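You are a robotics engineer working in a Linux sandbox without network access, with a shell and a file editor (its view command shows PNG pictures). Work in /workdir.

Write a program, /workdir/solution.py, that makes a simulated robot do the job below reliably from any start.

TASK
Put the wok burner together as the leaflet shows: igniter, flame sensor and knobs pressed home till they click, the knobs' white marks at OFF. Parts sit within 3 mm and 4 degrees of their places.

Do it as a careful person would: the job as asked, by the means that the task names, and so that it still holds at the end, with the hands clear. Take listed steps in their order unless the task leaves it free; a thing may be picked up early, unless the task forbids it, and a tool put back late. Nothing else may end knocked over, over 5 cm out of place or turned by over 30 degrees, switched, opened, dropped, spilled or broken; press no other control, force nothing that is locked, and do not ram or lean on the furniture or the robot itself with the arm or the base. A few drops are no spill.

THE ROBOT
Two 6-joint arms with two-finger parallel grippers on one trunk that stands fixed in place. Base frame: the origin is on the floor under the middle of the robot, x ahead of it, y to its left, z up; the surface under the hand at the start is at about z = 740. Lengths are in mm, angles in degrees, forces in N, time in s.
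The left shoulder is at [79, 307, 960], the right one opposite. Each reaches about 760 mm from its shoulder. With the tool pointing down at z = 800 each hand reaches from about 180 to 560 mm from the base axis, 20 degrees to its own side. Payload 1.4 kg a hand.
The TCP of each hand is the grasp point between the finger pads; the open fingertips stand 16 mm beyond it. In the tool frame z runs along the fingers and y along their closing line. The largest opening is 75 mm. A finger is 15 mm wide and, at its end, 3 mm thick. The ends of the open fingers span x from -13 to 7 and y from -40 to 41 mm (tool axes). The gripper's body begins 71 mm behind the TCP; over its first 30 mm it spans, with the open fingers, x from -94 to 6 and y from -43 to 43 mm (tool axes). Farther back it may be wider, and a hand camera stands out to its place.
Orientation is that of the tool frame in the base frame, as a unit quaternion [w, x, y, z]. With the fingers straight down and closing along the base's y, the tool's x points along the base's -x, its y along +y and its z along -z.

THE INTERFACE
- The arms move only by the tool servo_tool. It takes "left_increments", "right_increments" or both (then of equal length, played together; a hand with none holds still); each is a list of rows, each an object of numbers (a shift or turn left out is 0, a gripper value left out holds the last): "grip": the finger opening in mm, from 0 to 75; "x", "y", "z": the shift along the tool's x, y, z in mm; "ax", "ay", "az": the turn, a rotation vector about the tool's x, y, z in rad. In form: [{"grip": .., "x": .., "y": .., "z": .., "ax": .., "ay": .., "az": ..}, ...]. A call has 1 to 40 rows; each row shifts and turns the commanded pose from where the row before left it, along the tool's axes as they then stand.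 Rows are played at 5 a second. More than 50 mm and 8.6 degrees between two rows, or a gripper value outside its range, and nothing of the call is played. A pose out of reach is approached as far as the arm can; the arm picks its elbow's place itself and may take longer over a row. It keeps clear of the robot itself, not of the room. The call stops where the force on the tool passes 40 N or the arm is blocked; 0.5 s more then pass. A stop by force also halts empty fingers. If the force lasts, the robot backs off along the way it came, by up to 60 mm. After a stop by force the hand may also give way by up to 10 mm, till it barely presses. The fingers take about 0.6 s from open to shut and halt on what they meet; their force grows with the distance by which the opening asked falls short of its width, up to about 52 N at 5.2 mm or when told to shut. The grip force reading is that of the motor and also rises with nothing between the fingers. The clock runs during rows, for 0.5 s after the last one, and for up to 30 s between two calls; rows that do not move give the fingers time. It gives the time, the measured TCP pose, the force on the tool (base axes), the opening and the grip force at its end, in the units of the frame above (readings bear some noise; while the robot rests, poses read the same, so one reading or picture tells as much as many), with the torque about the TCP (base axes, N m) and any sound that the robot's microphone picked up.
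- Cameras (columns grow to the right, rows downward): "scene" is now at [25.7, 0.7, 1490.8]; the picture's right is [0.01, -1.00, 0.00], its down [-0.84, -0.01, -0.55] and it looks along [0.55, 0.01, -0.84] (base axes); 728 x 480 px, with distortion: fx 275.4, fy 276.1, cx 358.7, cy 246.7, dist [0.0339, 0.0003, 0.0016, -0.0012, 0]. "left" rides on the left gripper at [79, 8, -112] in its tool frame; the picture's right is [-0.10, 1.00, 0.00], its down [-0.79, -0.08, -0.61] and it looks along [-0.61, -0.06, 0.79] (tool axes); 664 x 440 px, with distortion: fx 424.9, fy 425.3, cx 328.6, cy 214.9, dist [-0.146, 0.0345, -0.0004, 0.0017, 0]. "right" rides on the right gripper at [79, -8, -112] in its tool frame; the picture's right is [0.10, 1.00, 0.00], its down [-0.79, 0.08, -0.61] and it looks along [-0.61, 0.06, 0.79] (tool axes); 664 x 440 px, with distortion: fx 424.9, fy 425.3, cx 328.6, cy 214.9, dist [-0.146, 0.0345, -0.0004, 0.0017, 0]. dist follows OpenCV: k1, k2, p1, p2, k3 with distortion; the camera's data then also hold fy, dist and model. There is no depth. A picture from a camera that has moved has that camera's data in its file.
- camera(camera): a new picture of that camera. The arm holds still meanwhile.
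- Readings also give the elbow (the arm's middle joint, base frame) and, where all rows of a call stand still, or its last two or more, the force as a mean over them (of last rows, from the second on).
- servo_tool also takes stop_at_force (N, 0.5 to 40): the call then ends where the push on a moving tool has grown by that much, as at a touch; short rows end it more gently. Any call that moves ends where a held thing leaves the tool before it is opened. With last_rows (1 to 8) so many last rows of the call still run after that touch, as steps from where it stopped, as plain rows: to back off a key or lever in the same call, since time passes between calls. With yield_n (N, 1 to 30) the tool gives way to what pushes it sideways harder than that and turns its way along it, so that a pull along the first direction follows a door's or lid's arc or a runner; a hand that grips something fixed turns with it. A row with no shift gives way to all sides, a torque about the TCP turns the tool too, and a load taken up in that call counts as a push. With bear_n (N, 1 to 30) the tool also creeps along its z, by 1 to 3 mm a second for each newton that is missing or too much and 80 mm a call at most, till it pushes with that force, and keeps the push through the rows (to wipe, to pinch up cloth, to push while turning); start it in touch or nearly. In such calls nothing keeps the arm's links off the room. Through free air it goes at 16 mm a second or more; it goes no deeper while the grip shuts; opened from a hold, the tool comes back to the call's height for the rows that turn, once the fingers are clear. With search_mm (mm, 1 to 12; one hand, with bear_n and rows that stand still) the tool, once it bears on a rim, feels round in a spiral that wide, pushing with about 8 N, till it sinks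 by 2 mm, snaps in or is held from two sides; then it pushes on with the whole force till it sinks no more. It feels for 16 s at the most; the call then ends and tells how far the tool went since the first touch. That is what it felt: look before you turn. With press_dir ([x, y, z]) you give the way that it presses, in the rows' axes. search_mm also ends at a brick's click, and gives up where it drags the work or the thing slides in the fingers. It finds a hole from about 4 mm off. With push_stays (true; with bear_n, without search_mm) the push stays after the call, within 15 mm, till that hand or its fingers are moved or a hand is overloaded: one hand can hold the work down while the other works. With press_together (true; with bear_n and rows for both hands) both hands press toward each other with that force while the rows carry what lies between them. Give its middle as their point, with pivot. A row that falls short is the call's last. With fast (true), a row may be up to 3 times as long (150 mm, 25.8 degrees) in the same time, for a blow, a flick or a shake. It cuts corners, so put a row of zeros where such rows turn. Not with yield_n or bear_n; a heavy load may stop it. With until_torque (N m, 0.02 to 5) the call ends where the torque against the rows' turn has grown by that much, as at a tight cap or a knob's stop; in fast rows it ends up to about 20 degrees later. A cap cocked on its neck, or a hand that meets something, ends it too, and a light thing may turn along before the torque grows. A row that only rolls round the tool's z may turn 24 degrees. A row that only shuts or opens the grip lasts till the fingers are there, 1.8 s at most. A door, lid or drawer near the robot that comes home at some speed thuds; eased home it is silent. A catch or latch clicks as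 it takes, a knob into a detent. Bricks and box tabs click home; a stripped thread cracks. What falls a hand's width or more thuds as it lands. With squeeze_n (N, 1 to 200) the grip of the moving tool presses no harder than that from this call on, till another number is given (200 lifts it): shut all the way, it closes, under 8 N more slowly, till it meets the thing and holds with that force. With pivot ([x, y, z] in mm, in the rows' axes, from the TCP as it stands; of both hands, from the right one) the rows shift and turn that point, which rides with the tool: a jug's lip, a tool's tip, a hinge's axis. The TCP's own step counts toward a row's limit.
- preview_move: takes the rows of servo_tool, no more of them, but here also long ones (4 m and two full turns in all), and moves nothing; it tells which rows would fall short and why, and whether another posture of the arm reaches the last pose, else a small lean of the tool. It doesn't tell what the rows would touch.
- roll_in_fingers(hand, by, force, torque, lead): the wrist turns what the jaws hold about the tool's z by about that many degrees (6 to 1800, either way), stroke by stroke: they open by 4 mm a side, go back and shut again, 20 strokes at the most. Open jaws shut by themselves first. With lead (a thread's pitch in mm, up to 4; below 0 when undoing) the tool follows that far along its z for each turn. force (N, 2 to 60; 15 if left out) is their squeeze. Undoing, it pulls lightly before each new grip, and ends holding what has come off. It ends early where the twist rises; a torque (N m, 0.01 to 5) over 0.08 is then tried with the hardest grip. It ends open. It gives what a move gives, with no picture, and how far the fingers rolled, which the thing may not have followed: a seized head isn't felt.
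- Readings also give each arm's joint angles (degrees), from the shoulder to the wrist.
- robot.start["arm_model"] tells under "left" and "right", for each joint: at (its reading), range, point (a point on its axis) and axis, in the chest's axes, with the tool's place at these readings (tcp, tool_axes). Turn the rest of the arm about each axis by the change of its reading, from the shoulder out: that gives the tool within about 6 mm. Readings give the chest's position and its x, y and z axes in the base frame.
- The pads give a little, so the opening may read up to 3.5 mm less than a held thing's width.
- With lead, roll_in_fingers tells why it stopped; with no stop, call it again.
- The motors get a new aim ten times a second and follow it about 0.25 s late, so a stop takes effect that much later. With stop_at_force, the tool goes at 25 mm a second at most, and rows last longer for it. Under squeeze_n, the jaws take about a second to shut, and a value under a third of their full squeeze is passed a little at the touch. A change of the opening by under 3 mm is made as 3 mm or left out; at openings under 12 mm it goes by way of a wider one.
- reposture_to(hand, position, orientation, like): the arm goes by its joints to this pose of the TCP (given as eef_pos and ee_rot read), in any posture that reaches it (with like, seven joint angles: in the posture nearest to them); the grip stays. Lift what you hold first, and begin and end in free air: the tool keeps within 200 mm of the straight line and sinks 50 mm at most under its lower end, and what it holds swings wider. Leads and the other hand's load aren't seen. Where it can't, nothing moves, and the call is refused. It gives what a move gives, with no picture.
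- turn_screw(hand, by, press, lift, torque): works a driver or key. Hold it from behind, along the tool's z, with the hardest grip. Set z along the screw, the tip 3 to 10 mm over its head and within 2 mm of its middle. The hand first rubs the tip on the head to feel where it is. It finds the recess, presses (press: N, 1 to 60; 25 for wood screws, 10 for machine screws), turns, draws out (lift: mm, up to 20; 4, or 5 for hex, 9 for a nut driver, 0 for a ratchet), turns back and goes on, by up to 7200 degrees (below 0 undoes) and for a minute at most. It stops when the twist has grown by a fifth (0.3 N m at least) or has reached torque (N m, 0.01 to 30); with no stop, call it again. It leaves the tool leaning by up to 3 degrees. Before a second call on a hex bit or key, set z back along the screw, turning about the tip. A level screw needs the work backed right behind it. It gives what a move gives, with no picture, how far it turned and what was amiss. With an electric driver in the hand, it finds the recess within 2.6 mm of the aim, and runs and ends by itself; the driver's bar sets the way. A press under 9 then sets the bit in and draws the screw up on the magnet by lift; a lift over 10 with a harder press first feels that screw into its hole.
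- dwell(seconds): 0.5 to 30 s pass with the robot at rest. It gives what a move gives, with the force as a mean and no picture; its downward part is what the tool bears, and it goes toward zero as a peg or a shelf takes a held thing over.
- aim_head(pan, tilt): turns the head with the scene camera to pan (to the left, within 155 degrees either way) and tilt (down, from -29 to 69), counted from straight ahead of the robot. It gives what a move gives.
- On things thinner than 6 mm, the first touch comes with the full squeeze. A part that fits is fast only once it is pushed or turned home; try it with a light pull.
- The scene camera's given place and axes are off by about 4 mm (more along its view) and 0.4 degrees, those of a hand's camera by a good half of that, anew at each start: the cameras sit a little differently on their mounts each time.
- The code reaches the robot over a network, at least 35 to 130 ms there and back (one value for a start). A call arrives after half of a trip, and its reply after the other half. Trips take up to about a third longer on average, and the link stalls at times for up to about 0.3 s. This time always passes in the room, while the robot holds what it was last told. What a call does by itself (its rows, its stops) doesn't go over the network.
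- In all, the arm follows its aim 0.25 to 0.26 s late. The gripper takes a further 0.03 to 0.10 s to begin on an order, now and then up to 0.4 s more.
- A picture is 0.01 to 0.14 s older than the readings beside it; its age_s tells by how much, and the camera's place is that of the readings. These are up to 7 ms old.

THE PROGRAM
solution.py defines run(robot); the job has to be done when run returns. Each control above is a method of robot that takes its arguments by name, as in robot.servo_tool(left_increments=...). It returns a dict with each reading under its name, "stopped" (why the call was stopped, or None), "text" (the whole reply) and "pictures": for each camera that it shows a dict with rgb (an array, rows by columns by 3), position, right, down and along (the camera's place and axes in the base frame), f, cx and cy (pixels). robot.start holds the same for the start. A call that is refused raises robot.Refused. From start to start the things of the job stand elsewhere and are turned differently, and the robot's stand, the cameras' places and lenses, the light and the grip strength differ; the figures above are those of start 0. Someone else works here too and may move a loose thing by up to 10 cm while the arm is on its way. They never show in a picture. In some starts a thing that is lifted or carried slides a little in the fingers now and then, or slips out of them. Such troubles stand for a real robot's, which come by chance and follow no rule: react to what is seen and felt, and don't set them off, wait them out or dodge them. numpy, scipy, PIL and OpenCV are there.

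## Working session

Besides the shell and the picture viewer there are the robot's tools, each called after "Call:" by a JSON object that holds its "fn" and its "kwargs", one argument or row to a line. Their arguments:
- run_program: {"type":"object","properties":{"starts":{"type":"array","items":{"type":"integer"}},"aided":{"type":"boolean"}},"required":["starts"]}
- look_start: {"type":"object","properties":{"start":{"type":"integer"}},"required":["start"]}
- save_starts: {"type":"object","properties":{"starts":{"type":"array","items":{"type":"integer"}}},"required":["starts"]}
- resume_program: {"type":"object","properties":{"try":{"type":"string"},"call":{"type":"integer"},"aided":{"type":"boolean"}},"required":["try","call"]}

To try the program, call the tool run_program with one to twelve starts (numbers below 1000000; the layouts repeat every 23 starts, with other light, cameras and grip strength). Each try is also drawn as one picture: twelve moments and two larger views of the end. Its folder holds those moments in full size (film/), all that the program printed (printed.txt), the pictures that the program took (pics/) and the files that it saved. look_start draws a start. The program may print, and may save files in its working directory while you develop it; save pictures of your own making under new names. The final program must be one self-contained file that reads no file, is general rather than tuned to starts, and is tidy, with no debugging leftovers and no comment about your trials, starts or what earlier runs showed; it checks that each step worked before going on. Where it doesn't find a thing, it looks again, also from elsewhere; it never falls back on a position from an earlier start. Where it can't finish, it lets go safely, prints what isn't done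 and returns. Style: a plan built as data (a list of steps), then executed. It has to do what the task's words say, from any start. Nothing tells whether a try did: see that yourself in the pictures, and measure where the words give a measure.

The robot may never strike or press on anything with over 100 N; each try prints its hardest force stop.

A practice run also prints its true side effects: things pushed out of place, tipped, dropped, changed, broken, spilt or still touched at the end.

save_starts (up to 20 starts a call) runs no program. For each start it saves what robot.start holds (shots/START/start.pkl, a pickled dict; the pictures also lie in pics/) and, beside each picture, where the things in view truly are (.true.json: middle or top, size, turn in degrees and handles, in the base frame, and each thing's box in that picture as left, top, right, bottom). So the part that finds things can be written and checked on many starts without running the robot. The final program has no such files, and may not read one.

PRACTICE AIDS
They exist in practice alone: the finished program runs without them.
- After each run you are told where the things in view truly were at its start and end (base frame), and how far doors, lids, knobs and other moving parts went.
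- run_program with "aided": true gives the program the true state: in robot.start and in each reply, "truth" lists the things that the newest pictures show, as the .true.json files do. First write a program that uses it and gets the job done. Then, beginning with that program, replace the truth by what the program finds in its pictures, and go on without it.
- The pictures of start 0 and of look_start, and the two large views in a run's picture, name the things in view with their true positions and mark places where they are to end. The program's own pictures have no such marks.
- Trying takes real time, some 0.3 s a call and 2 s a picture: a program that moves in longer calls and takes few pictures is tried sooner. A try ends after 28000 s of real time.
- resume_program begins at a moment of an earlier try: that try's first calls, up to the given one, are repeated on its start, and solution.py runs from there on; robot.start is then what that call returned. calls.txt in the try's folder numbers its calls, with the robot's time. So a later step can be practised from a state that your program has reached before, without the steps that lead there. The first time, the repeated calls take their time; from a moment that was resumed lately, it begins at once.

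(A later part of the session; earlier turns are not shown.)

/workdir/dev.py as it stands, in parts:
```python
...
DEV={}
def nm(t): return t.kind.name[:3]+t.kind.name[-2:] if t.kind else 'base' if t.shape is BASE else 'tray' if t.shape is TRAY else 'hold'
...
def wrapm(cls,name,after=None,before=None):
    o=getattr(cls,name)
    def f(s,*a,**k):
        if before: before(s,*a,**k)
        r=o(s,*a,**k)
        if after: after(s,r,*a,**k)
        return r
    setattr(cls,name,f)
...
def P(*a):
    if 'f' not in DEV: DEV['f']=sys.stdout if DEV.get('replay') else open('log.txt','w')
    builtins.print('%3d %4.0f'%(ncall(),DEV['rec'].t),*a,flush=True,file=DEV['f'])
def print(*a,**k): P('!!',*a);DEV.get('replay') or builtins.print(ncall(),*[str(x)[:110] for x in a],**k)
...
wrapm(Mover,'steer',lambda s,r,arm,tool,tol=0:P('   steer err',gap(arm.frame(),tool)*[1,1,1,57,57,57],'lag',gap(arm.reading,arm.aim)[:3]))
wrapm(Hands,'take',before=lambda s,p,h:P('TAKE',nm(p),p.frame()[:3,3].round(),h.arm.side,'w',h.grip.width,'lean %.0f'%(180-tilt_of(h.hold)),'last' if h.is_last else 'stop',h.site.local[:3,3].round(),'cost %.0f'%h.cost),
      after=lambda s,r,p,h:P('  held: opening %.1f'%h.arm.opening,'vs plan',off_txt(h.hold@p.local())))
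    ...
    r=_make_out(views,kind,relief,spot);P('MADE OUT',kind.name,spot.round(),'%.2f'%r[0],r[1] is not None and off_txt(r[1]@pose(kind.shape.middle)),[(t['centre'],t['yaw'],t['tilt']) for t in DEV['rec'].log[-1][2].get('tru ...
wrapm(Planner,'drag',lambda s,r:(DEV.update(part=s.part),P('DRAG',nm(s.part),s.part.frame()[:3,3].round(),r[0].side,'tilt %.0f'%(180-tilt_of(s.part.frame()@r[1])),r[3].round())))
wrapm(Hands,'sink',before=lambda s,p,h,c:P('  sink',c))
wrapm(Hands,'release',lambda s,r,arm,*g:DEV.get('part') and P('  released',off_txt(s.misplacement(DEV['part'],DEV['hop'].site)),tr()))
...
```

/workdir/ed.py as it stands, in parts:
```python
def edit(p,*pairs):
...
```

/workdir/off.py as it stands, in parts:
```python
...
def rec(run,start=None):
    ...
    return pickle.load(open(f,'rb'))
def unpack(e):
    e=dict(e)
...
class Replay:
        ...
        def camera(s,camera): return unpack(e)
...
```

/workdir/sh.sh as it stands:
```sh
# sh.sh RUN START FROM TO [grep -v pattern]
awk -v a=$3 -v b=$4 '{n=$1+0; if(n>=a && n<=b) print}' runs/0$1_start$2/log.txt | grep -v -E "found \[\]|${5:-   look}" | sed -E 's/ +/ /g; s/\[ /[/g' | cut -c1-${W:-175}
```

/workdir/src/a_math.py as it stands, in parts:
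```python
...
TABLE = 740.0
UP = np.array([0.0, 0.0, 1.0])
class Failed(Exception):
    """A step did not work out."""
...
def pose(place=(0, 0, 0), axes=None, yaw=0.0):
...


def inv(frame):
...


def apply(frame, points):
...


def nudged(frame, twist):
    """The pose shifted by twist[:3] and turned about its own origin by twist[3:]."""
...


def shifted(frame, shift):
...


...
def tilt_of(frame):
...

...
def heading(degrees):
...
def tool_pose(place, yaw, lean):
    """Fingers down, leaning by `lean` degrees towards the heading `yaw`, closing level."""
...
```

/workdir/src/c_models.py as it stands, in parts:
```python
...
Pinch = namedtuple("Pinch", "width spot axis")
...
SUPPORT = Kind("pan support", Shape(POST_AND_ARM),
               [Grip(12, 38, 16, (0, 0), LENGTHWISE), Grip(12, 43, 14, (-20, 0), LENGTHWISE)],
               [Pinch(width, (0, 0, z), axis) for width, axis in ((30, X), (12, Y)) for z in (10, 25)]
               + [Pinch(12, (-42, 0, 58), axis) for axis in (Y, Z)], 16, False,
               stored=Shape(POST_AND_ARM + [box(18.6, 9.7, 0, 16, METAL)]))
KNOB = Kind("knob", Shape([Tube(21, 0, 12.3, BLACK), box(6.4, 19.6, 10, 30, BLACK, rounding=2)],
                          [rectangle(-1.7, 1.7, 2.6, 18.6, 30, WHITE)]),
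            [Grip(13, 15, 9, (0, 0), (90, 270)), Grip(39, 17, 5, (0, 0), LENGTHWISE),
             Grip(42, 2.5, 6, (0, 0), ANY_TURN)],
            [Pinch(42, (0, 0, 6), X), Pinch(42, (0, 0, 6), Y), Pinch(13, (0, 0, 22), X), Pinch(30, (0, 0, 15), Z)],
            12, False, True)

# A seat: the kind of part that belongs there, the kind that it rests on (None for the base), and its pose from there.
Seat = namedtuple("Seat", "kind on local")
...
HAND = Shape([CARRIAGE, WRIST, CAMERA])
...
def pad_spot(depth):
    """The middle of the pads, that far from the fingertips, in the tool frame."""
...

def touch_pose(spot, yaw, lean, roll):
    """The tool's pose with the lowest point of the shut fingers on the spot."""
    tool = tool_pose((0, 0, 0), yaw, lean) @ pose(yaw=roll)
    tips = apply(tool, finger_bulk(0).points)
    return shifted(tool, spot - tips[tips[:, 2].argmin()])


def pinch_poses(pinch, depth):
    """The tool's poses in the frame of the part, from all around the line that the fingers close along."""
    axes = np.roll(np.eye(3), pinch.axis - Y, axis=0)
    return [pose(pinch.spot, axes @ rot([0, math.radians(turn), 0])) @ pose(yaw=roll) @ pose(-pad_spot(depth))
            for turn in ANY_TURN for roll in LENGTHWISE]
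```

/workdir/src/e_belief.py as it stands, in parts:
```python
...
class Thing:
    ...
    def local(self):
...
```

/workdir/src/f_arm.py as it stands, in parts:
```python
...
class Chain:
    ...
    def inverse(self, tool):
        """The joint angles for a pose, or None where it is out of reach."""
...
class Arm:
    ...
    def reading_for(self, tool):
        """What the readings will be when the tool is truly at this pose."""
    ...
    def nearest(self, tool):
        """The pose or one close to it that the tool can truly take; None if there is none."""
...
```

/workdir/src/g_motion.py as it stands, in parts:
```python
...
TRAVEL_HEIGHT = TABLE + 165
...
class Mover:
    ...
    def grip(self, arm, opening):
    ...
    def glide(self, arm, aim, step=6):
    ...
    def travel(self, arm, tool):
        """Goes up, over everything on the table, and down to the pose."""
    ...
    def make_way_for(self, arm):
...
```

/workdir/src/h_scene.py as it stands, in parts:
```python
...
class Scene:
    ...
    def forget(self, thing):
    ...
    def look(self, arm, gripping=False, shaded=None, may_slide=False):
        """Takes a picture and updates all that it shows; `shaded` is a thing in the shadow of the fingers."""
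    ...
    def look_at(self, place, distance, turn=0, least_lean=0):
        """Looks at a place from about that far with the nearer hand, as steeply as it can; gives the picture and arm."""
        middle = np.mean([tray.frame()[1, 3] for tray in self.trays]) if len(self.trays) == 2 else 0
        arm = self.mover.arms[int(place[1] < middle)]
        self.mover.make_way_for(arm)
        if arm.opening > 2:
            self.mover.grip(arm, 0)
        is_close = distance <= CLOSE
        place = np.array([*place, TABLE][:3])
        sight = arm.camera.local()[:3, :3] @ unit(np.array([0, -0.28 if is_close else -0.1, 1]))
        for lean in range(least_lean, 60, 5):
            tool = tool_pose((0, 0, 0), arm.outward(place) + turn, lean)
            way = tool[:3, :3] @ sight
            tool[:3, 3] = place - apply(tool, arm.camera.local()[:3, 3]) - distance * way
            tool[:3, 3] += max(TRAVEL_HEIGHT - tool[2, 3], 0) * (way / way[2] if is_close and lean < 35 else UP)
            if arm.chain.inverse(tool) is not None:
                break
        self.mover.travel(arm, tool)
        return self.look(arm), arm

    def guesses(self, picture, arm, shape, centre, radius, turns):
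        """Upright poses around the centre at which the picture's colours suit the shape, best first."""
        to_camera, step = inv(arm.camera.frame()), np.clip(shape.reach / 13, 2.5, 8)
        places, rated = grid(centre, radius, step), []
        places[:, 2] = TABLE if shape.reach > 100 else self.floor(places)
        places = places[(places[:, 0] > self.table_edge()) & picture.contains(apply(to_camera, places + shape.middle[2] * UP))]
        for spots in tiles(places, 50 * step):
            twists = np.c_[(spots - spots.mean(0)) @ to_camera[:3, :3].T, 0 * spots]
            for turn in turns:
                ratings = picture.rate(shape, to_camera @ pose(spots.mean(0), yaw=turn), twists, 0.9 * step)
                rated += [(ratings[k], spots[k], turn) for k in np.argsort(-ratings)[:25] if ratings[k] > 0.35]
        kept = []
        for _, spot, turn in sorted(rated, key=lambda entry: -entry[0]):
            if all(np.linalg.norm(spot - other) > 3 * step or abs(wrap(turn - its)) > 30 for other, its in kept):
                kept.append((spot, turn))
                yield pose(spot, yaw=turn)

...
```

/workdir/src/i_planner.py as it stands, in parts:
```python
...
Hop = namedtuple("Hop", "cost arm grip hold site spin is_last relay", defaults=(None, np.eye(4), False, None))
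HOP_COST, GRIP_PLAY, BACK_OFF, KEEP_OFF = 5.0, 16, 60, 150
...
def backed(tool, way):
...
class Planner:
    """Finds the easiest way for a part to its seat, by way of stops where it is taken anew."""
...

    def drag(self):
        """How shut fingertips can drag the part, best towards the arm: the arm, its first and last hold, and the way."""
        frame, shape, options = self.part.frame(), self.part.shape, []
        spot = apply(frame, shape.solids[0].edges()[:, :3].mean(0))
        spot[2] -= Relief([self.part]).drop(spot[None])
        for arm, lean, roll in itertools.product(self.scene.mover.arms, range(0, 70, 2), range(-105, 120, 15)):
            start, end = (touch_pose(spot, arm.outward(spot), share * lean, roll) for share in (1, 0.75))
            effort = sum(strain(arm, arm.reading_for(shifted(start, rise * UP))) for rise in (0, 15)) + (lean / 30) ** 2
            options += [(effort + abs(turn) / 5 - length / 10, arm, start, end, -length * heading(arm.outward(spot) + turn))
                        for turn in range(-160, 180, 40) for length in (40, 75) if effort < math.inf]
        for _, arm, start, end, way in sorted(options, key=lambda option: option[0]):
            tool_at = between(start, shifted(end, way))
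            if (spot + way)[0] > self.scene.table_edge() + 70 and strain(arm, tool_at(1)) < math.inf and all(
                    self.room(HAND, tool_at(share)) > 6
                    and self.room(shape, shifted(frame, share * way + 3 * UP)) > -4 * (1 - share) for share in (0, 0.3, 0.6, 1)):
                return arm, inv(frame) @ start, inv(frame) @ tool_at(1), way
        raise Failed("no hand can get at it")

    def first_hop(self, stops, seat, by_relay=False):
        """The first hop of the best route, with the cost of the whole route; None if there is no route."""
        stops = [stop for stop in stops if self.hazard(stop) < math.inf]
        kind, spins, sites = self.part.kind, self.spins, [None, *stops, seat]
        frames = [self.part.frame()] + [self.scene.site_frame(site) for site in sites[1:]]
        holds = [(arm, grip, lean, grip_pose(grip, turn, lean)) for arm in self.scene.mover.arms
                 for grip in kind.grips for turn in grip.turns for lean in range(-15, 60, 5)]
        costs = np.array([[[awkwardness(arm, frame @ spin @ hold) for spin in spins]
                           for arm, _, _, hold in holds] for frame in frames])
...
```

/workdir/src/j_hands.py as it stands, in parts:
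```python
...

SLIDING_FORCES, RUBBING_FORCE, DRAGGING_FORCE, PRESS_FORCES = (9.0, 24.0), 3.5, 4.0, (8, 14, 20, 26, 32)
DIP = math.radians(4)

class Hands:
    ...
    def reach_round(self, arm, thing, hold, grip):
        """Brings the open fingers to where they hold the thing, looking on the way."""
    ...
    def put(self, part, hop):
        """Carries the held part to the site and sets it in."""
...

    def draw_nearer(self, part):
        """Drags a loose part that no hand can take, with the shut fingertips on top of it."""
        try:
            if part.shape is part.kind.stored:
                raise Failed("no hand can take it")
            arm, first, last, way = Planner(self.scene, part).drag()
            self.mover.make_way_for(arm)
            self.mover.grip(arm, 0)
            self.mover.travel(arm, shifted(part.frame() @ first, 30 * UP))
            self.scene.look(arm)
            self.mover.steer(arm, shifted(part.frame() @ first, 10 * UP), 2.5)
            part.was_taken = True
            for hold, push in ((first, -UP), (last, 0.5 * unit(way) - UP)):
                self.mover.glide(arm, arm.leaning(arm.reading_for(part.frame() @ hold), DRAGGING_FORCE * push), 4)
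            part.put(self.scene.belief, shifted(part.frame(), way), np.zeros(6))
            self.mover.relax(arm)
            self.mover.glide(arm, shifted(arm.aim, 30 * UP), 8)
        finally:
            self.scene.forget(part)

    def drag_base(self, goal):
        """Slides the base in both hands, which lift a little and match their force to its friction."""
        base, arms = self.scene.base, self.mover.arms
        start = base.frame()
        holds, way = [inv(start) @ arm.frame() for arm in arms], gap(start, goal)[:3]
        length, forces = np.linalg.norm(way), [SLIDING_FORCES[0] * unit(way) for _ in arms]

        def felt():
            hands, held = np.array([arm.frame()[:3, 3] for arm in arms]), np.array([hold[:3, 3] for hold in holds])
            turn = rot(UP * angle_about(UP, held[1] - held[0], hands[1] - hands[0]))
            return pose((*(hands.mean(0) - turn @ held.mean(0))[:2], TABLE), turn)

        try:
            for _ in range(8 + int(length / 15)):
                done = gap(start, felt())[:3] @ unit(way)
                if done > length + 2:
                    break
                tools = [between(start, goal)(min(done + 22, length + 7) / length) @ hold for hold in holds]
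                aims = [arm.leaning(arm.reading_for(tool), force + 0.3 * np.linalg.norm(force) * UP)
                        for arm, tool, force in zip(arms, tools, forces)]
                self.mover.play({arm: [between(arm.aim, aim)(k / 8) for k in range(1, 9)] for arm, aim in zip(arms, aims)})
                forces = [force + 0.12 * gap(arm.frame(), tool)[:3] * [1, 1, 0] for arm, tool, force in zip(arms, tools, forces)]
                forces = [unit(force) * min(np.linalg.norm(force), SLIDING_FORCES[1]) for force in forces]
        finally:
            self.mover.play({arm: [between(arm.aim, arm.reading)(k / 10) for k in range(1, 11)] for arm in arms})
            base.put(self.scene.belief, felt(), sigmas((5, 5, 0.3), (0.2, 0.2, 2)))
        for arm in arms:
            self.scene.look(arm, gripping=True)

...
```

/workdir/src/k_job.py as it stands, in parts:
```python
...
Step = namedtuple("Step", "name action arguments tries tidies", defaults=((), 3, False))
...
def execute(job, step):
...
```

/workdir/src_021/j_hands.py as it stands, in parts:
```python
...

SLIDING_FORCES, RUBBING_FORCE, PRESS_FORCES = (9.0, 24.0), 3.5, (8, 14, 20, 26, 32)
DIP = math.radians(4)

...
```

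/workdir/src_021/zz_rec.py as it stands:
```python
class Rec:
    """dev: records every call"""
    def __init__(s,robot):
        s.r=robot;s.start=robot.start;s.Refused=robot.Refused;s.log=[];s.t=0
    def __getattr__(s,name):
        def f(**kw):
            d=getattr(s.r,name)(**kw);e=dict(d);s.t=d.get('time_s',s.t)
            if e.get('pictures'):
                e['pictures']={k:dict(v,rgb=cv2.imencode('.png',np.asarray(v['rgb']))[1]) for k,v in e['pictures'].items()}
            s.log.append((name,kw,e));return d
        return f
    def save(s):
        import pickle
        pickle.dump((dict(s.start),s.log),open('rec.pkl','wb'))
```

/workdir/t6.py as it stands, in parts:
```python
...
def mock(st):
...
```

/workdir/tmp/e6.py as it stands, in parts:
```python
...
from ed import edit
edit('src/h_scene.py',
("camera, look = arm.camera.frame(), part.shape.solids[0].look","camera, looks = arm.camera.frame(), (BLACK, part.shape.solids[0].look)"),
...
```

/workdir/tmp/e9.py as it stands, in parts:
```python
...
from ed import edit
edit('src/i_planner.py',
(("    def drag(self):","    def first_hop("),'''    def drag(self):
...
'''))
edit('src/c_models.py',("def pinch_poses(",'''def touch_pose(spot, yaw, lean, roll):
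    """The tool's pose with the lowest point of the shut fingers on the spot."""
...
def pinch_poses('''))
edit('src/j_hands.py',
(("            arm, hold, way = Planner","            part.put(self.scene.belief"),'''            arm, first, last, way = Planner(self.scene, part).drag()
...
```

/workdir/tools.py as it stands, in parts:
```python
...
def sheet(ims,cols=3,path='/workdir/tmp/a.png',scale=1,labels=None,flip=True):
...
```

```bash
cd /workdir && bash sh.sh 23 0 405 434 "xxxx" | tail -8; python - <<'E'
from off import *
s,log=rec(23,0)[:2]
for i in (428,429,430):
    n,k,e=log[i-1];print(i,n,{a:len(b) if isinstance(b,list) else b for a,b in k.items()},e['text'][:600].replace('\n',' | ') if i==430 else '', e['right_joint angles'],e['left_joint angles'])
E
cat mkres.py; cat src/h_fallen.py
```

```text
420 1936 look l f0.83 base0.85 knoob0.95
422 1940 look l f0.96 tray0.81 tray0.91 base0.87 flaor0.91 igner0.21 panrt0.86 panrt0.86 panrt0.95 panrt0.68 knoob0.90 outwn0.94 burdy0.91
424 1944 look l f0.94 tray0.76 base0.91 panrt0.94 panrt0.97 knoob0.87 outwn0.93 innap0.97 outng0.94 burdy0.97 innwn0.90
424 1944 MADE OUT knob [314. 72. 839.] 0.31 [310.6 18.8 811.6] tilt 179.1 yaw -100.1 []
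427 1972 look r f0.87 tray0.97 base0.84 flaor0.88 igner0.92 panrt0.90 panrt0.71
429 1990 look r f0.96 tray0.90 base0.92 flaor0.93
430 1992 !! Trying to knob: a move was cut short.
433 2000 look r f0.96 tray0.94
428 servo_tool {'right_increments': 11}  [16.9, -6.6, 0.0, 126.3, 60.8, 91.9, 39.2] [-27.4, -7.1, 0.0, 108.1, 60.7, 89.0, -10.3]
# python mkres.py JOB.pkl [exp.py]: dev solution that goes on from a saved job (use resume_program at that call)
import sys,base64,os
os.system('cat src/[a-y]_*.py src/zz_rec.py dev.py > solution.py')
with open('solution.py','a') as f:
    f.write('STATE=%r\n'%base64.b64encode(open(sys.argv[1],'rb').read()))
    f.write('''
def experiment(job):
    global Job,build_plan
    plan=build_plan(job);first=2+len(job.fitted)
    build_plan=lambda _:plan[first:];Job=type('Job',(),{'__init__':lambda s,r:None,'__module__':job.__class__.__module__})
    class Same(job.__class__):
        def __new__(c,r): return job
    Job=job.__class__;new,init=Job.__new__,Job.__init__
    Job.__new__=staticmethod(lambda c,*a:job if a else object.__new__(c));Job.__init__=lambda s,r:None
    _run0(DEV['rec'])
_run0=_run
def _run(rec):
    job,DEV['call0']=loads(base64.b64decode(STATE));DEV['job']=job
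    for a in job.mover.arms:
        if not hasattr(a,'swivel'): a.swivel=0;a.slack=np.zeros(6)
    experiment(job)
''')
    if len(sys.argv)>2: f.write(open(sys.argv[2]).read())
os.system('python -m pyflakes solution.py 2>/dev/null | grep -v redefin | head')
# ---------------------------------------------------------------- making out a part that has fallen

# A picture with the camera's pose, and the other shapes in the camera's frame.
View = namedtuple("View", "picture camera others")
# A pose with a rating from 0 to 1; of two that rate alike, the one that explains more edges has more merit.
Finding = namedtuple("Finding", "rating frame merit", defaults=(0.0, None, 0.0))


class Relief:
    """The heights of the table and the things on it, in cells of 2 mm: drawn a little narrow, and without overhangs."""

    def __init__(self, things):
        heights = np.full((1000, 600), TABLE, np.float32)
        solids = [apply(thing.frame(), solid.edges()[:, :3]) for thing in things for solid in thing.shape.solids
                  if solid is not SUPPORT_ARM]
        for points in sorted(solids, key=lambda points: points[:, 2].max()):
            cv2.fillConvexPoly(heights, cv2.convexHull(self.cells(points)), points[:, 2].max())
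        self.heights = cv2.erode(heights, np.ones((5, 5), np.uint8))

    @staticmethod
    def cells(points):
        return ((points[..., :2] + (0, 1000)) / 2).clip(0, (599, 999)).astype(np.int32)

    def drop(self, points):
        """How far a set of points, or each of several sets, sinks till it rests."""
        column, line = np.moveaxis(self.cells(points), -1, 0)
        return (points[..., 2] - self.heights[line, column]).min(-1)


def grid(centre, radius, step):
    return np.mgrid[-radius:radius:step, -radius:radius:step, 0:1].reshape(3, -1).T + (*centre[:2], 0)


def tiles(places, size):
    """The places, in groups that lie close together."""
    labels = (places[:, :2] - places[:, :2].min(0, initial=1e6)) // size @ [100, 1]
    return [places[labels == label] for label in np.unique(labels)]


def attitudes(kind, step):
    """The ways in which a part may lie, `step` degrees apart. A plain tube is the same either way up."""
    tilts = range(0, 91 if len(kind.shape.solids) == 1 else 181, step)
    angles = [(turn, tilt, spin) for tilt in tilts for turn in (ANY_TURN if tilt % 180 or not kind.is_round else [0])
              for spin in (range(0, 360, step) if tilt % 180 and not kind.is_round else [0])]
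    return Rotation.from_euler("ZYZ", angles, degrees=True).as_matrix()


def best_nudge(views, shape, frame, twists, depth):
    """The nudge of the frame at which the shape suits the colours of all views best."""
    ratings = np.mean([picture.rate(shape, inv(camera) @ frame, twists @ turned(camera), depth)
                       for picture, camera, _ in views], axis=0)
    return Finding(ratings.max(), nudged(frame, twists[ratings.argmax()]))


def resting_poses(views, kind, relief, centre, radius, turn_step):
    """For each attitude, the place around the centre at which the part would rest and suit the views best."""
    shape, step, rated = kind.shape, np.clip(kind.shape.reach / 8, 3, 6), []
    for spots, axes in itertools.product(tiles(grid(centre, radius, step), 120), attitudes(kind, turn_step)):
        places = spots - axes @ shape.middle
        places[:, 2] -= relief.drop(places[:, None] + shape.points[::2] @ axes.T)
        middle = places.mean(0)
        rated.append(best_nudge(views, shape, pose(middle, axes), np.c_[places - middle, 0 * places], 0.7 * step))
    return rated


def polished(views, shape, frame):
    """The best of ever smaller random nudges."""
    draws, best = np.random.default_rng(0).normal(size=(4, 400, 6)) * sigmas(4, 10), Finding(frame=frame)
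    for scale, twists in zip((1, 0.7, 0.5, 0.3), draws):
        twists = carried(scale * twists.T, -best.frame[:3, :3] @ shape.middle).T
        best = best_nudge(views, shape, best.frame, np.vstack([np.zeros(6), twists]), 1 + 3 * scale)
    return best


def distinct(findings, shape, way, count, least=0.3):
    """The poses of so many of the best findings, each at least that far from the better ones."""
    kept, marks = [], [shape.middle, (0, 0, 0), (0, 0, shape.top)]
    for rating, frame, _ in sorted(findings, key=lambda finding: -finding.rating):
        if rating > least and len(kept) < count and all(
                np.linalg.norm(apply(frame, marks) - apply(other, marks), axis=1).max() > way for other in kept):
            kept.append(frame)
    return kept


def settle(views, shape, relief, guess):
    """Fits the shape's edges to all views from a guess. It counts against a pose that it does not rest on anything."""
    belief = Belief()
    trial, eye, ratings, evidence = Thing(belief, shape), Thing(belief, None), [], 1.0
    for _ in range(2):
        trial.put(belief, guess, np.zeros(6))
        trial.loosen(sigmas(3, 8), shape.middle)
        for picture, camera, others in views:
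            eye.put(belief, camera, sigmas(0.7, 0.1))
            trial.learn(eye, trial.fit(picture, eye, others))
        guess = trial.frame()
    for picture, camera, others in views:
        eye.put(belief, camera, sigmas(0.7, 0.1))
        fit = trial.fit(picture, eye, others)
        ratings += [fit.score, picture.rate(shape, fit.frame, np.zeros((1, 6)), 2)[0]]
        evidence += fit.evidence
    rating = np.mean(ratings) - 0.04 * np.clip(abs(relief.drop(apply(guess, shape.points))) - 1.5, 0, 5)
    return Finding(rating, guess, rating + 0.3 * math.log(evidence))


def make_out(views, kind, relief, spot):
    """How the part lies near the spot."""
    shape = kind.shape
    guesses = distinct(resting_poses(views, kind, relief, spot, 0.75 * shape.reach + 8, 30), shape, 10, 60)
    guesses = distinct([polished(views, shape, guess) for guess in guesses], shape, 6, 10)
    if kind is KNOB:
        guesses += [guess @ pose(yaw=180) for guess in guesses[:3]]
    return max((settle(views, shape, relief, guess) for guess in guesses), key=lambda found: found.merit, default=Finding())

Traceback (most recent call last):
  File "<stdin>", line 4, in <module>
KeyError: 'right_joint angles'
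```

```bash
cd /workdir && grep "MADE OUT\|DRAG" runs/023_start0/log.txt | cut -c1-130 | sed -n 1,60p; python - <<'E'
from off import *
s,log=rec(23,0)[:2]
n,k,e=log[429];print(n,e['text'][:900])
print(e.keys())
E
ls runs/023_start0/pics | sed -n 1,5p; cat ov.py | head -30
```

```text
111  238 DRAG knoob [ 783. -265.  740.] right tilt 64 [-75.  -4.  -0.]
127  302 MADE OUT knob [ 534. -174.  805.] 0.27 [ 517.2 -141.2  836.1] tilt 81.0 yaw 11.4 []
135  358 MADE OUT knob [ 831. -176.  766.] 0.00 False []
143  398 MADE OUT knob [ 772. -259.  755.] 0.86 [ 781.9 -265.1  754.1] tilt 0.5 yaw 122.4 [([785.0, -282.0, 755.0], 121.0, 0)]
143  398 DRAG knoob [ 782. -265.  739.] right tilt 64 [-75.  -4.  -0.]
161  485 MADE OUT knob [ 846. -176.  762.] 0.00 False []
169  524 MADE OUT knob [ 788. -264.  751.] 0.43 [ 784.8 -264.6  753. ] tilt 1.3 yaw 133.7 [([786.0, -281.0, 755.0], 129.0, 0)]
175  556 MADE OUT knob [877. -63. 753.] 0.34 [883.1 -60.3 790.1] tilt 69.0 yaw -68.6 []
183  602 MADE OUT knob [ 762. -276.  757.] 0.88 [ 783.2 -265.3  754.1] tilt 0.9 yaw 129.5 [([786.0, -281.0, 755.0], 129.0, 0)]
183  602 DRAG knoob [ 783. -265.  739.] right tilt 64 [-75.  -4.  -0.]
199  679 MADE OUT knob [ 559. -136.  753.] 0.22 [ 532.7 -149.9  830.2] tilt 87.7 yaw -80.2 []
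207  728 MADE OUT knob [ 838. -176.  755.] 0.00 False []
215  766 MADE OUT knob [ 785. -261.  753.] 0.67 [ 783.8 -265.9  754.2] tilt 4.3 yaw 138.1 [([786.0, -281.0, 755.0], 129.0, 0)]
221  797 MADE OUT knob [865. -62. 765.] 0.39 [884.6 -68.9 791.6] tilt 72.9 yaw 68.3 []
229  844 MADE OUT knob [ 761. -277.  761.] 0.84 [ 783.3 -264.   752.9] tilt 0.7 yaw 129.1 [([786.0, -281.0, 755.0], 129.0, 0)]
229  844 DRAG knoob [ 783. -264.  738.] right tilt 64 [-75.  -4.  -0.]
247  935 MADE OUT knob [ 847. -177.  751.] 0.00 False []
255  974 MADE OUT knob [ 786. -259.  753.] 0.64 [ 784.2 -265.   754.1] tilt 1.1 yaw 133.0 [([786.0, -281.0, 755.0], 129.0, 0)]
261 1005 MADE OUT knob [ 580. -196.  745.] 0.22 [ 529.9 -193.9  761.7] tilt 34.7 yaw 62.2 []
267 1038 MADE OUT knob [876. -62. 753.] 0.45 [884.8 -54.3 764.1] tilt 52.9 yaw -55.9 []
275 1085 MADE OUT knob [ 772. -271.  756.] 0.90 [ 783.  -263.9  754.6] tilt 0.5 yaw 130.9 [([786.0, -281.0, 755.0], 129.0, 0)]
275 1085 DRAG knoob [ 783. -264.  740.] right tilt 64 [-75.  -4.  -0.]
296 1199 MADE OUT knob [ 789. -265.  744.] 0.46 [ 783.  -263.3  754.7] tilt 0.9 yaw 141.9 [([787.0, -280.0, 755.0], 139.0, 0)]
302 1230 MADE OUT knob [ 576. -196.  744.] 0.09 [ 540.3 -190.3  752.6] tilt 90.0 yaw 88.1 []
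310 1279 MADE OUT knob [ 543. -172.  763.] 0.25 [ 519.1 -142.4  837.3] tilt 81.0 yaw 9.8 []
320 1341 MADE OUT knob [ 510. -126.  835.] 0.31 [ 523.3 -112.2  814.5] tilt 78.0 yaw 55.2 []
326 1373 MADE OUT knob [ 513. -184.  819.] 0.25 [ 520.9 -175.7  826.8] tilt 26.0 yaw 80.6 []
338 1462 MADE OUT knob [ 776. -267.  760.] 0.72 [ 783.7 -263.7  754.6] tilt 2.6 yaw 140.2 [([787.0, -280.0, 755.0], 139.0, 0)]
344 1495 MADE OUT knob [ 553. -599.  768.] 0.32 [ 583.3 -611.5  758.9] tilt 110.6 yaw 100.5 []
350 1528 MADE OUT knob [ 852. -599.  753.] 0.13 [ 873.3 -604.2  753.4] tilt 26.1 yaw 89.9 []
360 1588 MADE OUT knob [558.  35. 831.] 0.33 [529.3  34.3 809.8] tilt 135.5 yaw 112.4 []
366 1623 MADE OUT knob [520.  -3. 839.] 0.00 False []
375 1674 MADE OUT knob [ 692. -606.  756.] 0.34 [ 705.6 -598.2  763.3] tilt 81.2 yaw -80.9 []
381 1706 MADE OUT knob [ 580. -604.  767.] 0.37 [ 587.4 -619.2  755.2] tilt 100.7 yaw -164.8 []
389 1754 MADE OUT knob [ 359. -146.  827.] 0.35 [ 368.3 -107.7  812.9] tilt 156.8 yaw 111.7 []
396 1793 MADE OUT knob [368.   9. 834.] 0.36 [371.3  41.6 812.8] tilt 121.2 yaw -95.1 [([320.0, 13.0, 829.0], -95.0, 0)]
403 1829 MADE OUT knob [ 498. -201.  764.] 0.17 [ 467.  -179.6  827.7] tilt 45.1 yaw -114.7 []
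411 1878 MADE OUT knob [ 515. -153.  842.] 0.28 [ 522.2 -118.8  815.9] tilt 108.0 yaw 84.7 []
417 1910 MADE OUT knob [ 574. -122.  767.] 0.16 [ 574.4 -165.   817.1] tilt 102.5 yaw -87.0 []
424 1944 MADE OUT knob [314.  72. 839.] 0.31 [310.6  18.8 811.6] tilt 179.1 yaw -100.1 []
441 2038 MADE OUT knob [ 518. -168.  828.] 0.30 [ 523.8 -114.2  810.6] tilt 116.5 yaw -67.7 []
449 2089 MADE OUT knob [ 784. -265.  753.] 0.71 [ 783.7 -264.   754.4] tilt 2.1 yaw 139.8 [([787.0, -280.0, 755.0], 139.0, 0)]
455 2123 MADE OUT knob [876. -65. 757.] 0.33 [886.4 -60.9 789.6] tilt 69.0 yaw -56.4 []
461 2157 MADE OUT knob [ 572. -194.  754.] 0.15 [ 590.4 -196.5  764.9] tilt 91.8 yaw -75.3 []
469 2208 MADE OUT knob [ 540. -192.  798.] 0.19 [ 525.1 -177.9  822.5] tilt 26.0 yaw 77.3 []
477 2259 MADE OUT knob [ 767. -262.  765.] 0.88 [ 784.3 -264.1  754.6] tilt 1.3 yaw 140.8 [([787.0, -280.0, 755.0], 139.0, 0)]
477 2259 DRAG knoob [ 785. -264.  740.] right tilt 64 [-75.  -4.  -0.]
495 2352 MADE OUT knob [ 828. -176.  769.] 0.40 [ 786.7 -115.7  764.4] tilt 23.8 yaw 170.5 []
501 2382 MADE OUT knob [ 521. -165.  822.] 0.23 [ 529.5 -111.1  816.5] tilt 137.2 yaw -86.5 []
509 2431 MADE OUT knob [ 781. -264.  754.] 0.79 [ 783.2 -264.5  755.9] tilt 0.1 yaw 141.5 [([787.0, -280.0, 755.0], 139.0, 0)]
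509 2431 DRAG knoob [ 783. -265.  741.] right tilt 64 [-75.  -4.  -0.]
527 2525 MADE OUT knob [ 848. -175.  766.] 0.27 [ 889.7 -183.1  766.2] tilt 69.5 yaw -26.1 []
535 2569 MADE OUT knob [ 783. -262.  753.] 0.14 [ 758.5 -262.6  772.4] tilt 62.5 yaw 90.5 [([786.0, -280.0, 755.0], 139.0, 0)]
543 2611 MADE OUT knob [ 543. -174.  760.] 0.27 [ 519.4 -143.3  837. ] tilt 82.5 yaw 8.4 []
551 2661 MADE OUT knob [ 768. -263.  763.] 0.82 [ 782.5 -264.1  755. ] tilt 2.1 yaw 140.5 [([786.0, -280.0, 755.0], 139.0, 0)]
551 2661 DRAG knoob [ 783. -264.  740.] right tilt 64 [-75.  -4.  -0.]
567 2736 MADE OUT knob [ 532. -175.  805.] 0.27 [ 517.6 -142.4  837.1] tilt 79.7 yaw 54.0 []
575 2788 MADE OUT knob [ 859. -172.  754.] 0.27 [ 877.  -182.5  763.2] tilt 69.6 yaw -31.1 []
583 2831 MADE OUT knob [ 780. -260.  755.] 0.65 [ 782.3 -264.7  755.2] tilt 5.9 yaw 146.2 [([786.0, -280.0, 755.0], 139.0, 0)]
589 2864 MADE OUT knob [879. -62. 752.] 0.31 [889.6 -70.2 790.9] tilt 75.0 yaw 58.3 []
servo_tool time_s: 1992.3
left_eef_pos: [300.7, 430.0, 991.9]
left_ee_rot: [0.153, -0.144, 0.977, 0.043]
left_wrist_force: [1.1, 0.5, 0.9]
left_wrist_torque: [-0.01, 0.02, 0.01]
left_opening: 0.0
left_grasp_force: 40.1
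left_joint angles: [-27.3, -7.1, 0.0, 108.1, 60.7, 89.0, -10.3]
left_elbow: [49.0, 294.0, 1222.0]
right_eef_pos: [187.9, -251.5, 939.6]
right_ee_rot: [0.116, 0.011, 0.993, 0.02]
right_wrist_force: [2.4, 2.1, 2.0]
right_wrist_torque: [-0.02, -0.01, -0.09]
right_opening: 0.0
right_grasp_force: 39.7
right_joint angles: [17.3, -34.9, 0.0, 137.1, 64.4, 91.9, 18.4]
right_elbow: [-65.0, -339.2, 1177.0]
right hand out of reach, approached as far as the arm can: row 8 (row 8: the arm would meet the robot's body; short by 3.0 mm and 1.0 degrees)
right joints allow a turn about the tool's z of: [100.0, 0.0]
chest position: [0.0, -0.1, 960.1]
chest axes: [[1.0, 0.0, 0.0], [0.0, 1.0, 0.0], [0.0, 
dict_keys(['stopped', 'text', 'time_s', 'left_eef_pos', 'left_ee_rot', 'left_wrist_force', 'left_wrist_torque', 'left_opening', 'left_grasp_force', 'left_joint angles', 'left_elbow', 'right_eef_pos', 'right_ee_rot', 'right_wrist_force', 'right_wrist_torque', 'right_opening', 'right_grasp_force', 'right_joint angles', 'right_elbow', 'right hand out of reach, approached as far as the arm can', "right joints allow a turn about the tool's z of", 'chest position', 'chest axes', 'head pan, tilt', 'truth', 'pictures'])
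000_left.json
000_left.png
000_right.json
000_right.png
000_scene.json
# python ov.py COLS SCALE [crop x0,y0,x1,y1] calls...
import sys,cv2,numpy as np
from tools import sheet
cols,scale=int(sys.argv[1]),float(sys.argv[2]);a=sys.argv[3:];crop=None
if ',' in a[0]: crop=list(map(int,a.pop(0).split(',')))
ims=[cv2.imread(f'/workdir/tmp/ov/{int(n):04d}.png')[:,:,::-1] for n in a]
if crop: ims=[i[crop[1]:crop[3],crop[0]:crop[2]] for i in ims]
sheet(ims,cols,flip=False,scale=scale,labels=a)
```

```bash
cd /workdir && cat tools.py | head -30; ls runs/023_start0/pics | sed -n 20,60p | grep png | tr '\n' ' '; python - <<'E'
from off import *
s,log=rec(23,0)[:2]
ims=[];lab=[]
for i in (121,165,167,169,179,181,183,531,533):
    n,k,e=log[i-1];e=unpack(e)
    if n=='camera': ims.append(list(e['pictures'].values())[0]['rgb']);lab.append(str(i))
sheet(ims,3,scale=0.65,labels=lab)
E
```

```text
import pickle,cv2,numpy as np,glob
def load(n):
    f=glob.glob(f'/workdir/runs/{n:03d}_*/log.pkl')[0]
    return pickle.load(open(f,'rb'))
def sheet(ims,cols=3,path='/workdir/tmp/a.png',scale=1,labels=None,flip=True):
    out=[]
    for i,im in enumerate(ims):
        im=np.ascontiguousarray(im[::-1,::-1,::-1] if flip else im[:,:,::-1])
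        if scale!=1: im=cv2.resize(im,None,fx=scale,fy=scale,interpolation=cv2.INTER_AREA if scale<1 else cv2.INTER_CUBIC)
        cv2.putText(im,str(labels[i] if labels else i),(5,22),0,.7,(0,255,255),2); out.append(im)
    while len(out)%cols: out.append(out[0]*0)
    cv2.imwrite(path,np.vstack([np.hstack(out[i:i+cols]) for i in range(0,len(out),cols)]))
024_right.png 028_left.png 031_left.png 034_left.png 040_left.png 043_left.png 052_right.png 054_right.png 082_left.png 083_right.png 090_left.png 096_right.png 101_right.png 104_right.png 107_right.png 112_right.png 115_right.png 120_right.png 129_right.png 133_right.png 135_right.png 
```

View /workdir/tmp/a.png

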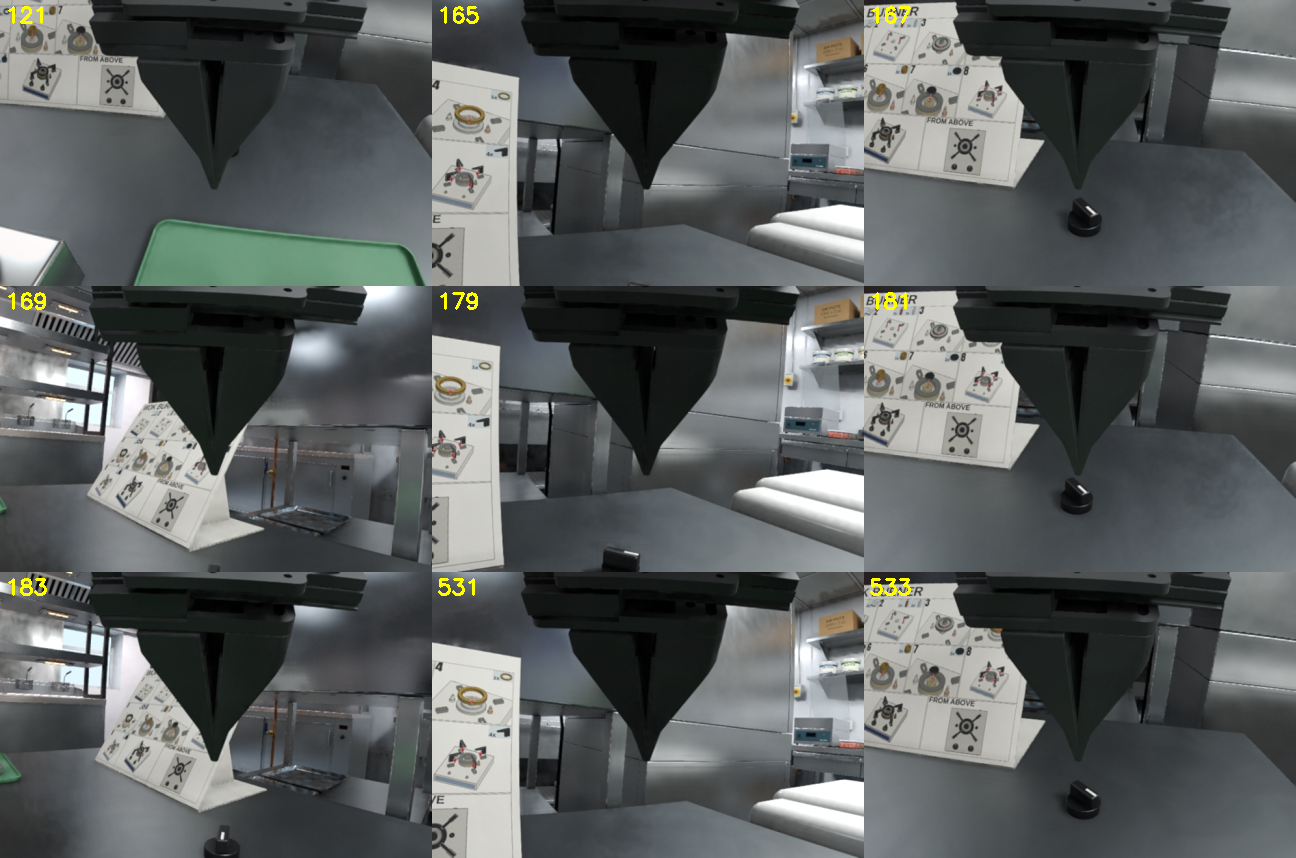

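```bash
cd /workdir && cat ed.py && python - <<'E'
from ed import edit
edit('src/h_scene.py',
(('        for lean in range(least_lean, 60, 5):','    def guesses'),'''        for share, lean in itertools.product((1, 0.5, 0), range(least_lean, 40 if is_close else 60, 5)):
            tool = tool_pose((0, 0, 0), arm.outward(place) + share * turn, lean)
            way = tool[:3, :3] @ sight
            tool[:3, 3] = place - apply(tool, arm.camera.local()[:3, 3]) - distance * way
            tool[:3, 3] += max(TRAVEL_HEIGHT - tool[2, 3], 0) * (way / way[2] if is_close else UP)
            if arm.chain.inverse(tool) is not None:
                break
        with contextlib.suppress(Failed):
            self.mover.travel(arm, tool)
        return self.look(arm), arm

'''))
edit('src/i_planner.py',
(('    def drag(self):','    def first_hop'),'''    def tug(self):
        """How fingertips can pull a far knob nearer by its bar, which turns into line as they close: arm, hold, way."""
        frame, options = self.part.frame(), []
        for arm, tip, turn, lean, roll in itertools.product(
                self.scene.mover.arms, BAR_TIPS, range(-20, 25, 5), range(30, 62, 2), range(-30, 45, 15)):
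            spot = apply(frame, tip.spot)
            tool = tool_pose(spot, arm.outward(spot) + turn, lean) @ pose(yaw=roll) @ pose(-pad_spot(3))
            askew = math.degrees(math.acos(min(abs(tool[:3, 1] @ frame[:3, tip.axis]), 1)))
            if askew < 50 and arm.chain.inverse(arm.reading_for(tool)) is not None:
                room = self.room(HAND, tool)
                options += [((askew / 15) ** 2 + (max(15 - room, 0) / 4) ** 2, arm, tip, tool)] * bool(room > 2)
        if not options:
            raise Failed("no hand can get at it")
        _, arm, tip, tool = min(options, key=lambda option: option[0])
        return Hop(0, arm, tip._replace(width=tip.width + 10), inv(frame) @ tool)

'''))
edit('src/j_hands.py',
(('    def draw_nearer','    def drag_base'),'''    def draw_nearer(self, part):
        """Pulls a knob that is too far off to be taken towards the arm."""
        try:
            if part.kind is not KNOB:
                raise Failed("no hand can take it")
            hop = Planner(self.scene, part).tug()
            arm, part.was_taken = hop.arm, True
            self.mover.make_way_for(arm)
            try:
                self.reach_round(arm, part, hop.hold, hop.grip)
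                self.mover.grip(arm, 0)
                outward = heading(arm.outward(part.frame()[:3, 3]))
                self.mover.glide(arm, nudged(arm.aim, np.r_[3 * UP - TUG * outward, 0.2 * np.cross(UP, outward)]), 4)
                part.put(self.scene.belief, shifted(part.frame(), -TUG * outward), np.zeros(6))
            finally:
                self.mover.grip(arm, hop.grip.width + GRIP_PLAY)
                self.mover.glide(arm, shifted(arm.reading, 30 * UP), 8)
        finally:
            self.scene.forget(part)

'''),
('SLIDING_FORCES, RUBBING_FORCE, DRAGGING_FORCE, PRESS_FORCES = (9.0, 24.0), 3.5, 4.0, (8, 14, 20, 26, 32)\nDIP = math.radians(4)','SLIDING_FORCES, RUBBING_FORCE, PRESS_FORCES = (9.0, 24.0), 3.5, (8, 14, 20, 26, 32)\nDIP, TUG = math.radians(4), 65'))
edit('src/c_models.py',
(('def touch_pose','def pinch_poses'),''),
('            12, False, True)\n','            12, False, True)\nBAR_TIPS = [pinch for side in (-1, 1) for pinch in (Pinch(13, (0, 12 * side, 25), X), Pinch(39, (2 * side, 0, 25), Y))]\n'))
edit('dev.py',(("wrapm(Planner,'drag'","wrapm(Hands,'sink'"),"wrapm(Planner,'tug',lambda s,r:(DEV.update(part=s.part),P('DRAG',nm(s.part),s.part.frame()[:3,3].round(),r.arm.side,r.grip,'tilt %.0f'%(180-tilt_of(s.part.frame()@r.hold)),(s.part.frame()@r.hold)[:3,:3].round(2).tolist())))\n"))
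E
cat > t12.py <<'E'
from t6 import *
sc=mock(0);k=[t for t in sc.things if t.kind is KNOB and t.frame()[0,3]>780][0]
for yaw in (121,90,100,135,150,165,180):
    k.put(sc.belief,pose(k.frame()[:3,3],yaw=yaw),np.zeros(6));p=Planner(sc,k);t=time.time()
    try: h=p.tug()
    except Failed as e: print(yaw,e);continue
    T=k.frame()@h.hold;print(yaw,h.grip,'lean %.0f'%(180-tilt_of(T)),T[:3,1],T[:3,3],p.room(HAND,T),np.degrees(h.arm.chain.inverse(T)),h.arm.nearest(backed(T,20)) is not None,time.time()-t)
E
python t12.py
```

```text
def edit(p,*pairs):
    p='/workdir/'+p;s=open(p).read()
    for a,b in pairs:
        if isinstance(a,tuple):
            i=s.index(a[0]);j=s.index(a[1],i) if a[1] else len(s);s=s[:i]+b+s[j:]
        else:
            assert s.count(a)==1,(p,a,s.count(a));s=s.replace(a,b)
    open(p,'w').write(s)
121 no hand can get at it
90 Pinch(width=23, spot=(0, 12, 25), axis=0) lean 54 [0.21 0.95 0.21] [ 765.04 -280.46  772.53] 2.3664096827932326 [ 1.43 88.78 18.98 18.35 93.97 17.89] True 2.1219029426574707
100 Pinch(width=23, spot=(0, 12, 25), axis=0) lean 54 [0.21 0.95 0.21] [ 765.22 -282.51  772.53] 2.3388032563883563 [ 1.26 89.11 18.3  18.7  93.97 17.89] True 2.1501433849334717
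135 no hand can get at it
150 no hand can get at it
165 no hand can get at it
180 no hand can get at it
```

```bash
cd /workdir && cat > t12.py <<'E'
from t6 import *
sc=mock(0);k=[t for t in sc.things if t.kind is KNOB and t.frame()[0,3]>780][0];arm=sc.mover.arms[1]
print([t.frame()[:3,3] for t in sc.trays])
p=Planner(sc,k);fr=k.frame()
for y in (12,15):
  for roll in (-60,-45,-30,-15,0,15,30,45,60):
    out=[]
    for lean in range(50,66,2):
      for turn in (0,10):
        spot=apply(fr,(0,y,26));tool=tool_pose(spot,arm.outward(spot)+turn,lean)@pose(yaw=roll)@pose(-pad_spot(3))
        j=arm.chain.inverse(tool)
        if j is not None:
            r=p.room(HAND,tool);low=apply(tool,HAND.points)[:,2].min()-TABLE
            if r>0: out.append('L%d/t%d: room %.0f low %.0f askew %.0f el %.0f'%(lean,turn,r,low,math.degrees(math.acos(abs(tool[:3,1]@fr[:3,0]))),np.degrees(j[2])))
    print(y,roll,' | '.join(out[:4]))
E
python t12.py
```

```text
[array([ 483., -357.,  740.]), array([494., 265., 740.])]
12 -60 
12 -45 L52/t10: room 0 low 23 askew 36 el 24
12 -30 L54/t0: room 2 low 12 askew 26 el 19 | L54/t10: room 2 low 12 askew 24 el 26
12 -15 
12 0 
12 15 
12 30 L54/t0: room 2 low 12 askew 53 el 19 | L56/t0: room 1 low 7 askew 52 el 32
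12 45 L54/t0: room 2 low 19 askew 66 el 28 | L56/t0: room 2 low 14 askew 65 el 36 | L58/t0: room 1 low 9 askew 65 el 42 | L58/t10: room 2 low 9 askew 58 el 30
12 60 L56/t10: room 11 low 12 askew 72 el 25 | L58/t10: room 8 low 9 askew 72 el 33 | L60/t10: room 5 low 6 askew 71 el 39 | L62/t10: room 2 low 2 askew 71 el 42
15 -60 
15 -45 L52/t10: room 1 low 23 askew 36 el 29 | L54/t10: room 1 low 19 askew 36 el 37
15 -30 L54/t0: room 4 low 12 askew 26 el 27 | L54/t10: room 2 low 12 askew 24 el 30 | L56/t0: room 1 low 7 askew 27 el 35
15 -15 L54/t0: room 3 low 10 askew 24 el 21 | L54/t10: room 2 low 10 askew 16 el 20
15 0 L56/t0: room 2 low 7 askew 30 el 32
15 15 L54/t0: room 4 low 10 askew 41 el 21
15 30 L54/t0: room 4 low 12 askew 53 el 27 | L56/t0: room 2 low 7 askew 52 el 35 | L56/t10: room 3 low 7 askew 44 el 23
15 45 L52/t0: room 4 low 23 askew 67 el 20 | L54/t0: room 4 low 19 askew 66 el 32 | L56/t0: room 4 low 14 askew 66 el 39 | L56/t10: room 5 low 14 askew 58 el 26
15 60 L52/t0: room 1 low 19 askew 80 el 31 | L56/t10: room 10 low 12 askew 72 el 30 | L58/t10: room 8 low 9 askew 72 el 36 | L60/t10: room 5 low 6 askew 71 el 41
```

```bash
cd /workdir && python - <<'E'
from ed import edit
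edit('src/c_models.py',('Pinch(13, (0, 12 * side, 25), X), Pinch(39, (2 * side, 0, 25), Y)','Pinch(13, (0, 15 * side, 26), X), Pinch(39, (3 * side, 0, 26), Y)'))
edit('src/i_planner.py',('* bool(room > 2)','* bool(room > 1)'))
E
cat > t12.py <<'E'
from t6 import *
sc=mock(0);k=[t for t in sc.things if t.kind is KNOB and t.frame()[0,3]>780][0]
sc.things=[t for t in sc.things if t.kind is not SUPPORT]
for yaw in (121,90,100,135,150,165,180):
    k.put(sc.belief,pose(k.frame()[:3,3],yaw=yaw),np.zeros(6));p=Planner(sc,k);t=time.time()
    try: h=p.tug()
    except Failed as e: print(yaw,e);continue
    T=k.frame()@h.hold;print(yaw,h.grip,'lean %.0f'%(180-tilt_of(T)),T[:3,1],T[:3,3],p.room(HAND,T),np.degrees(h.arm.chain.inverse(T)),h.arm.nearest(backed(T,20)) is not None,time.time()-t)
E
python t12.py; cat > x_knob.py <<'E'

def experiment(job):
    execute(job,Step('knob',job.fit,(KNOB,),2))
E
python mkres.py runs/023_start0/job_0106.pkl x_knob.py
```

```text
121 Pinch(width=23, spot=(0, 15, 26), axis=0) lean 54 [-0.31  0.86 -0.4 ] [ 764.15 -288.76  773.52] 4.256716467102432 [  3.05  85.4   26.52  14.11  91.73 -28.74] True 2.0751442909240723
90 Pinch(width=23, spot=(0, 15, 26), axis=0) lean 54 [0.04 0.98 0.21] [ 762.1  -282.2   773.53] 5.481118804354736 [-0.58 87.59 21.16 17.46 84.26 10.81] True 2.0946521759033203
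100 Pinch(width=23, spot=(0, 15, 26), axis=0) lean 54 [0.04 0.98 0.21] [ 762.32 -284.76  773.53] 5.215724145349839 [-0.79 87.88 20.57 17.76 84.26 10.81] True 2.129640817642212
135 Pinch(width=23, spot=(0, 15, 26), axis=0) lean 54 [-0.52  0.75 -0.4 ] [ 766.74 -294.19  773.52] 2.20605436884723 [ -0.32  86.46  24.08  16.54  77.13 -39.55] True 2.0708811283111572
150 no hand can get at it
165 no hand can get at it
180 no hand can get at it
```

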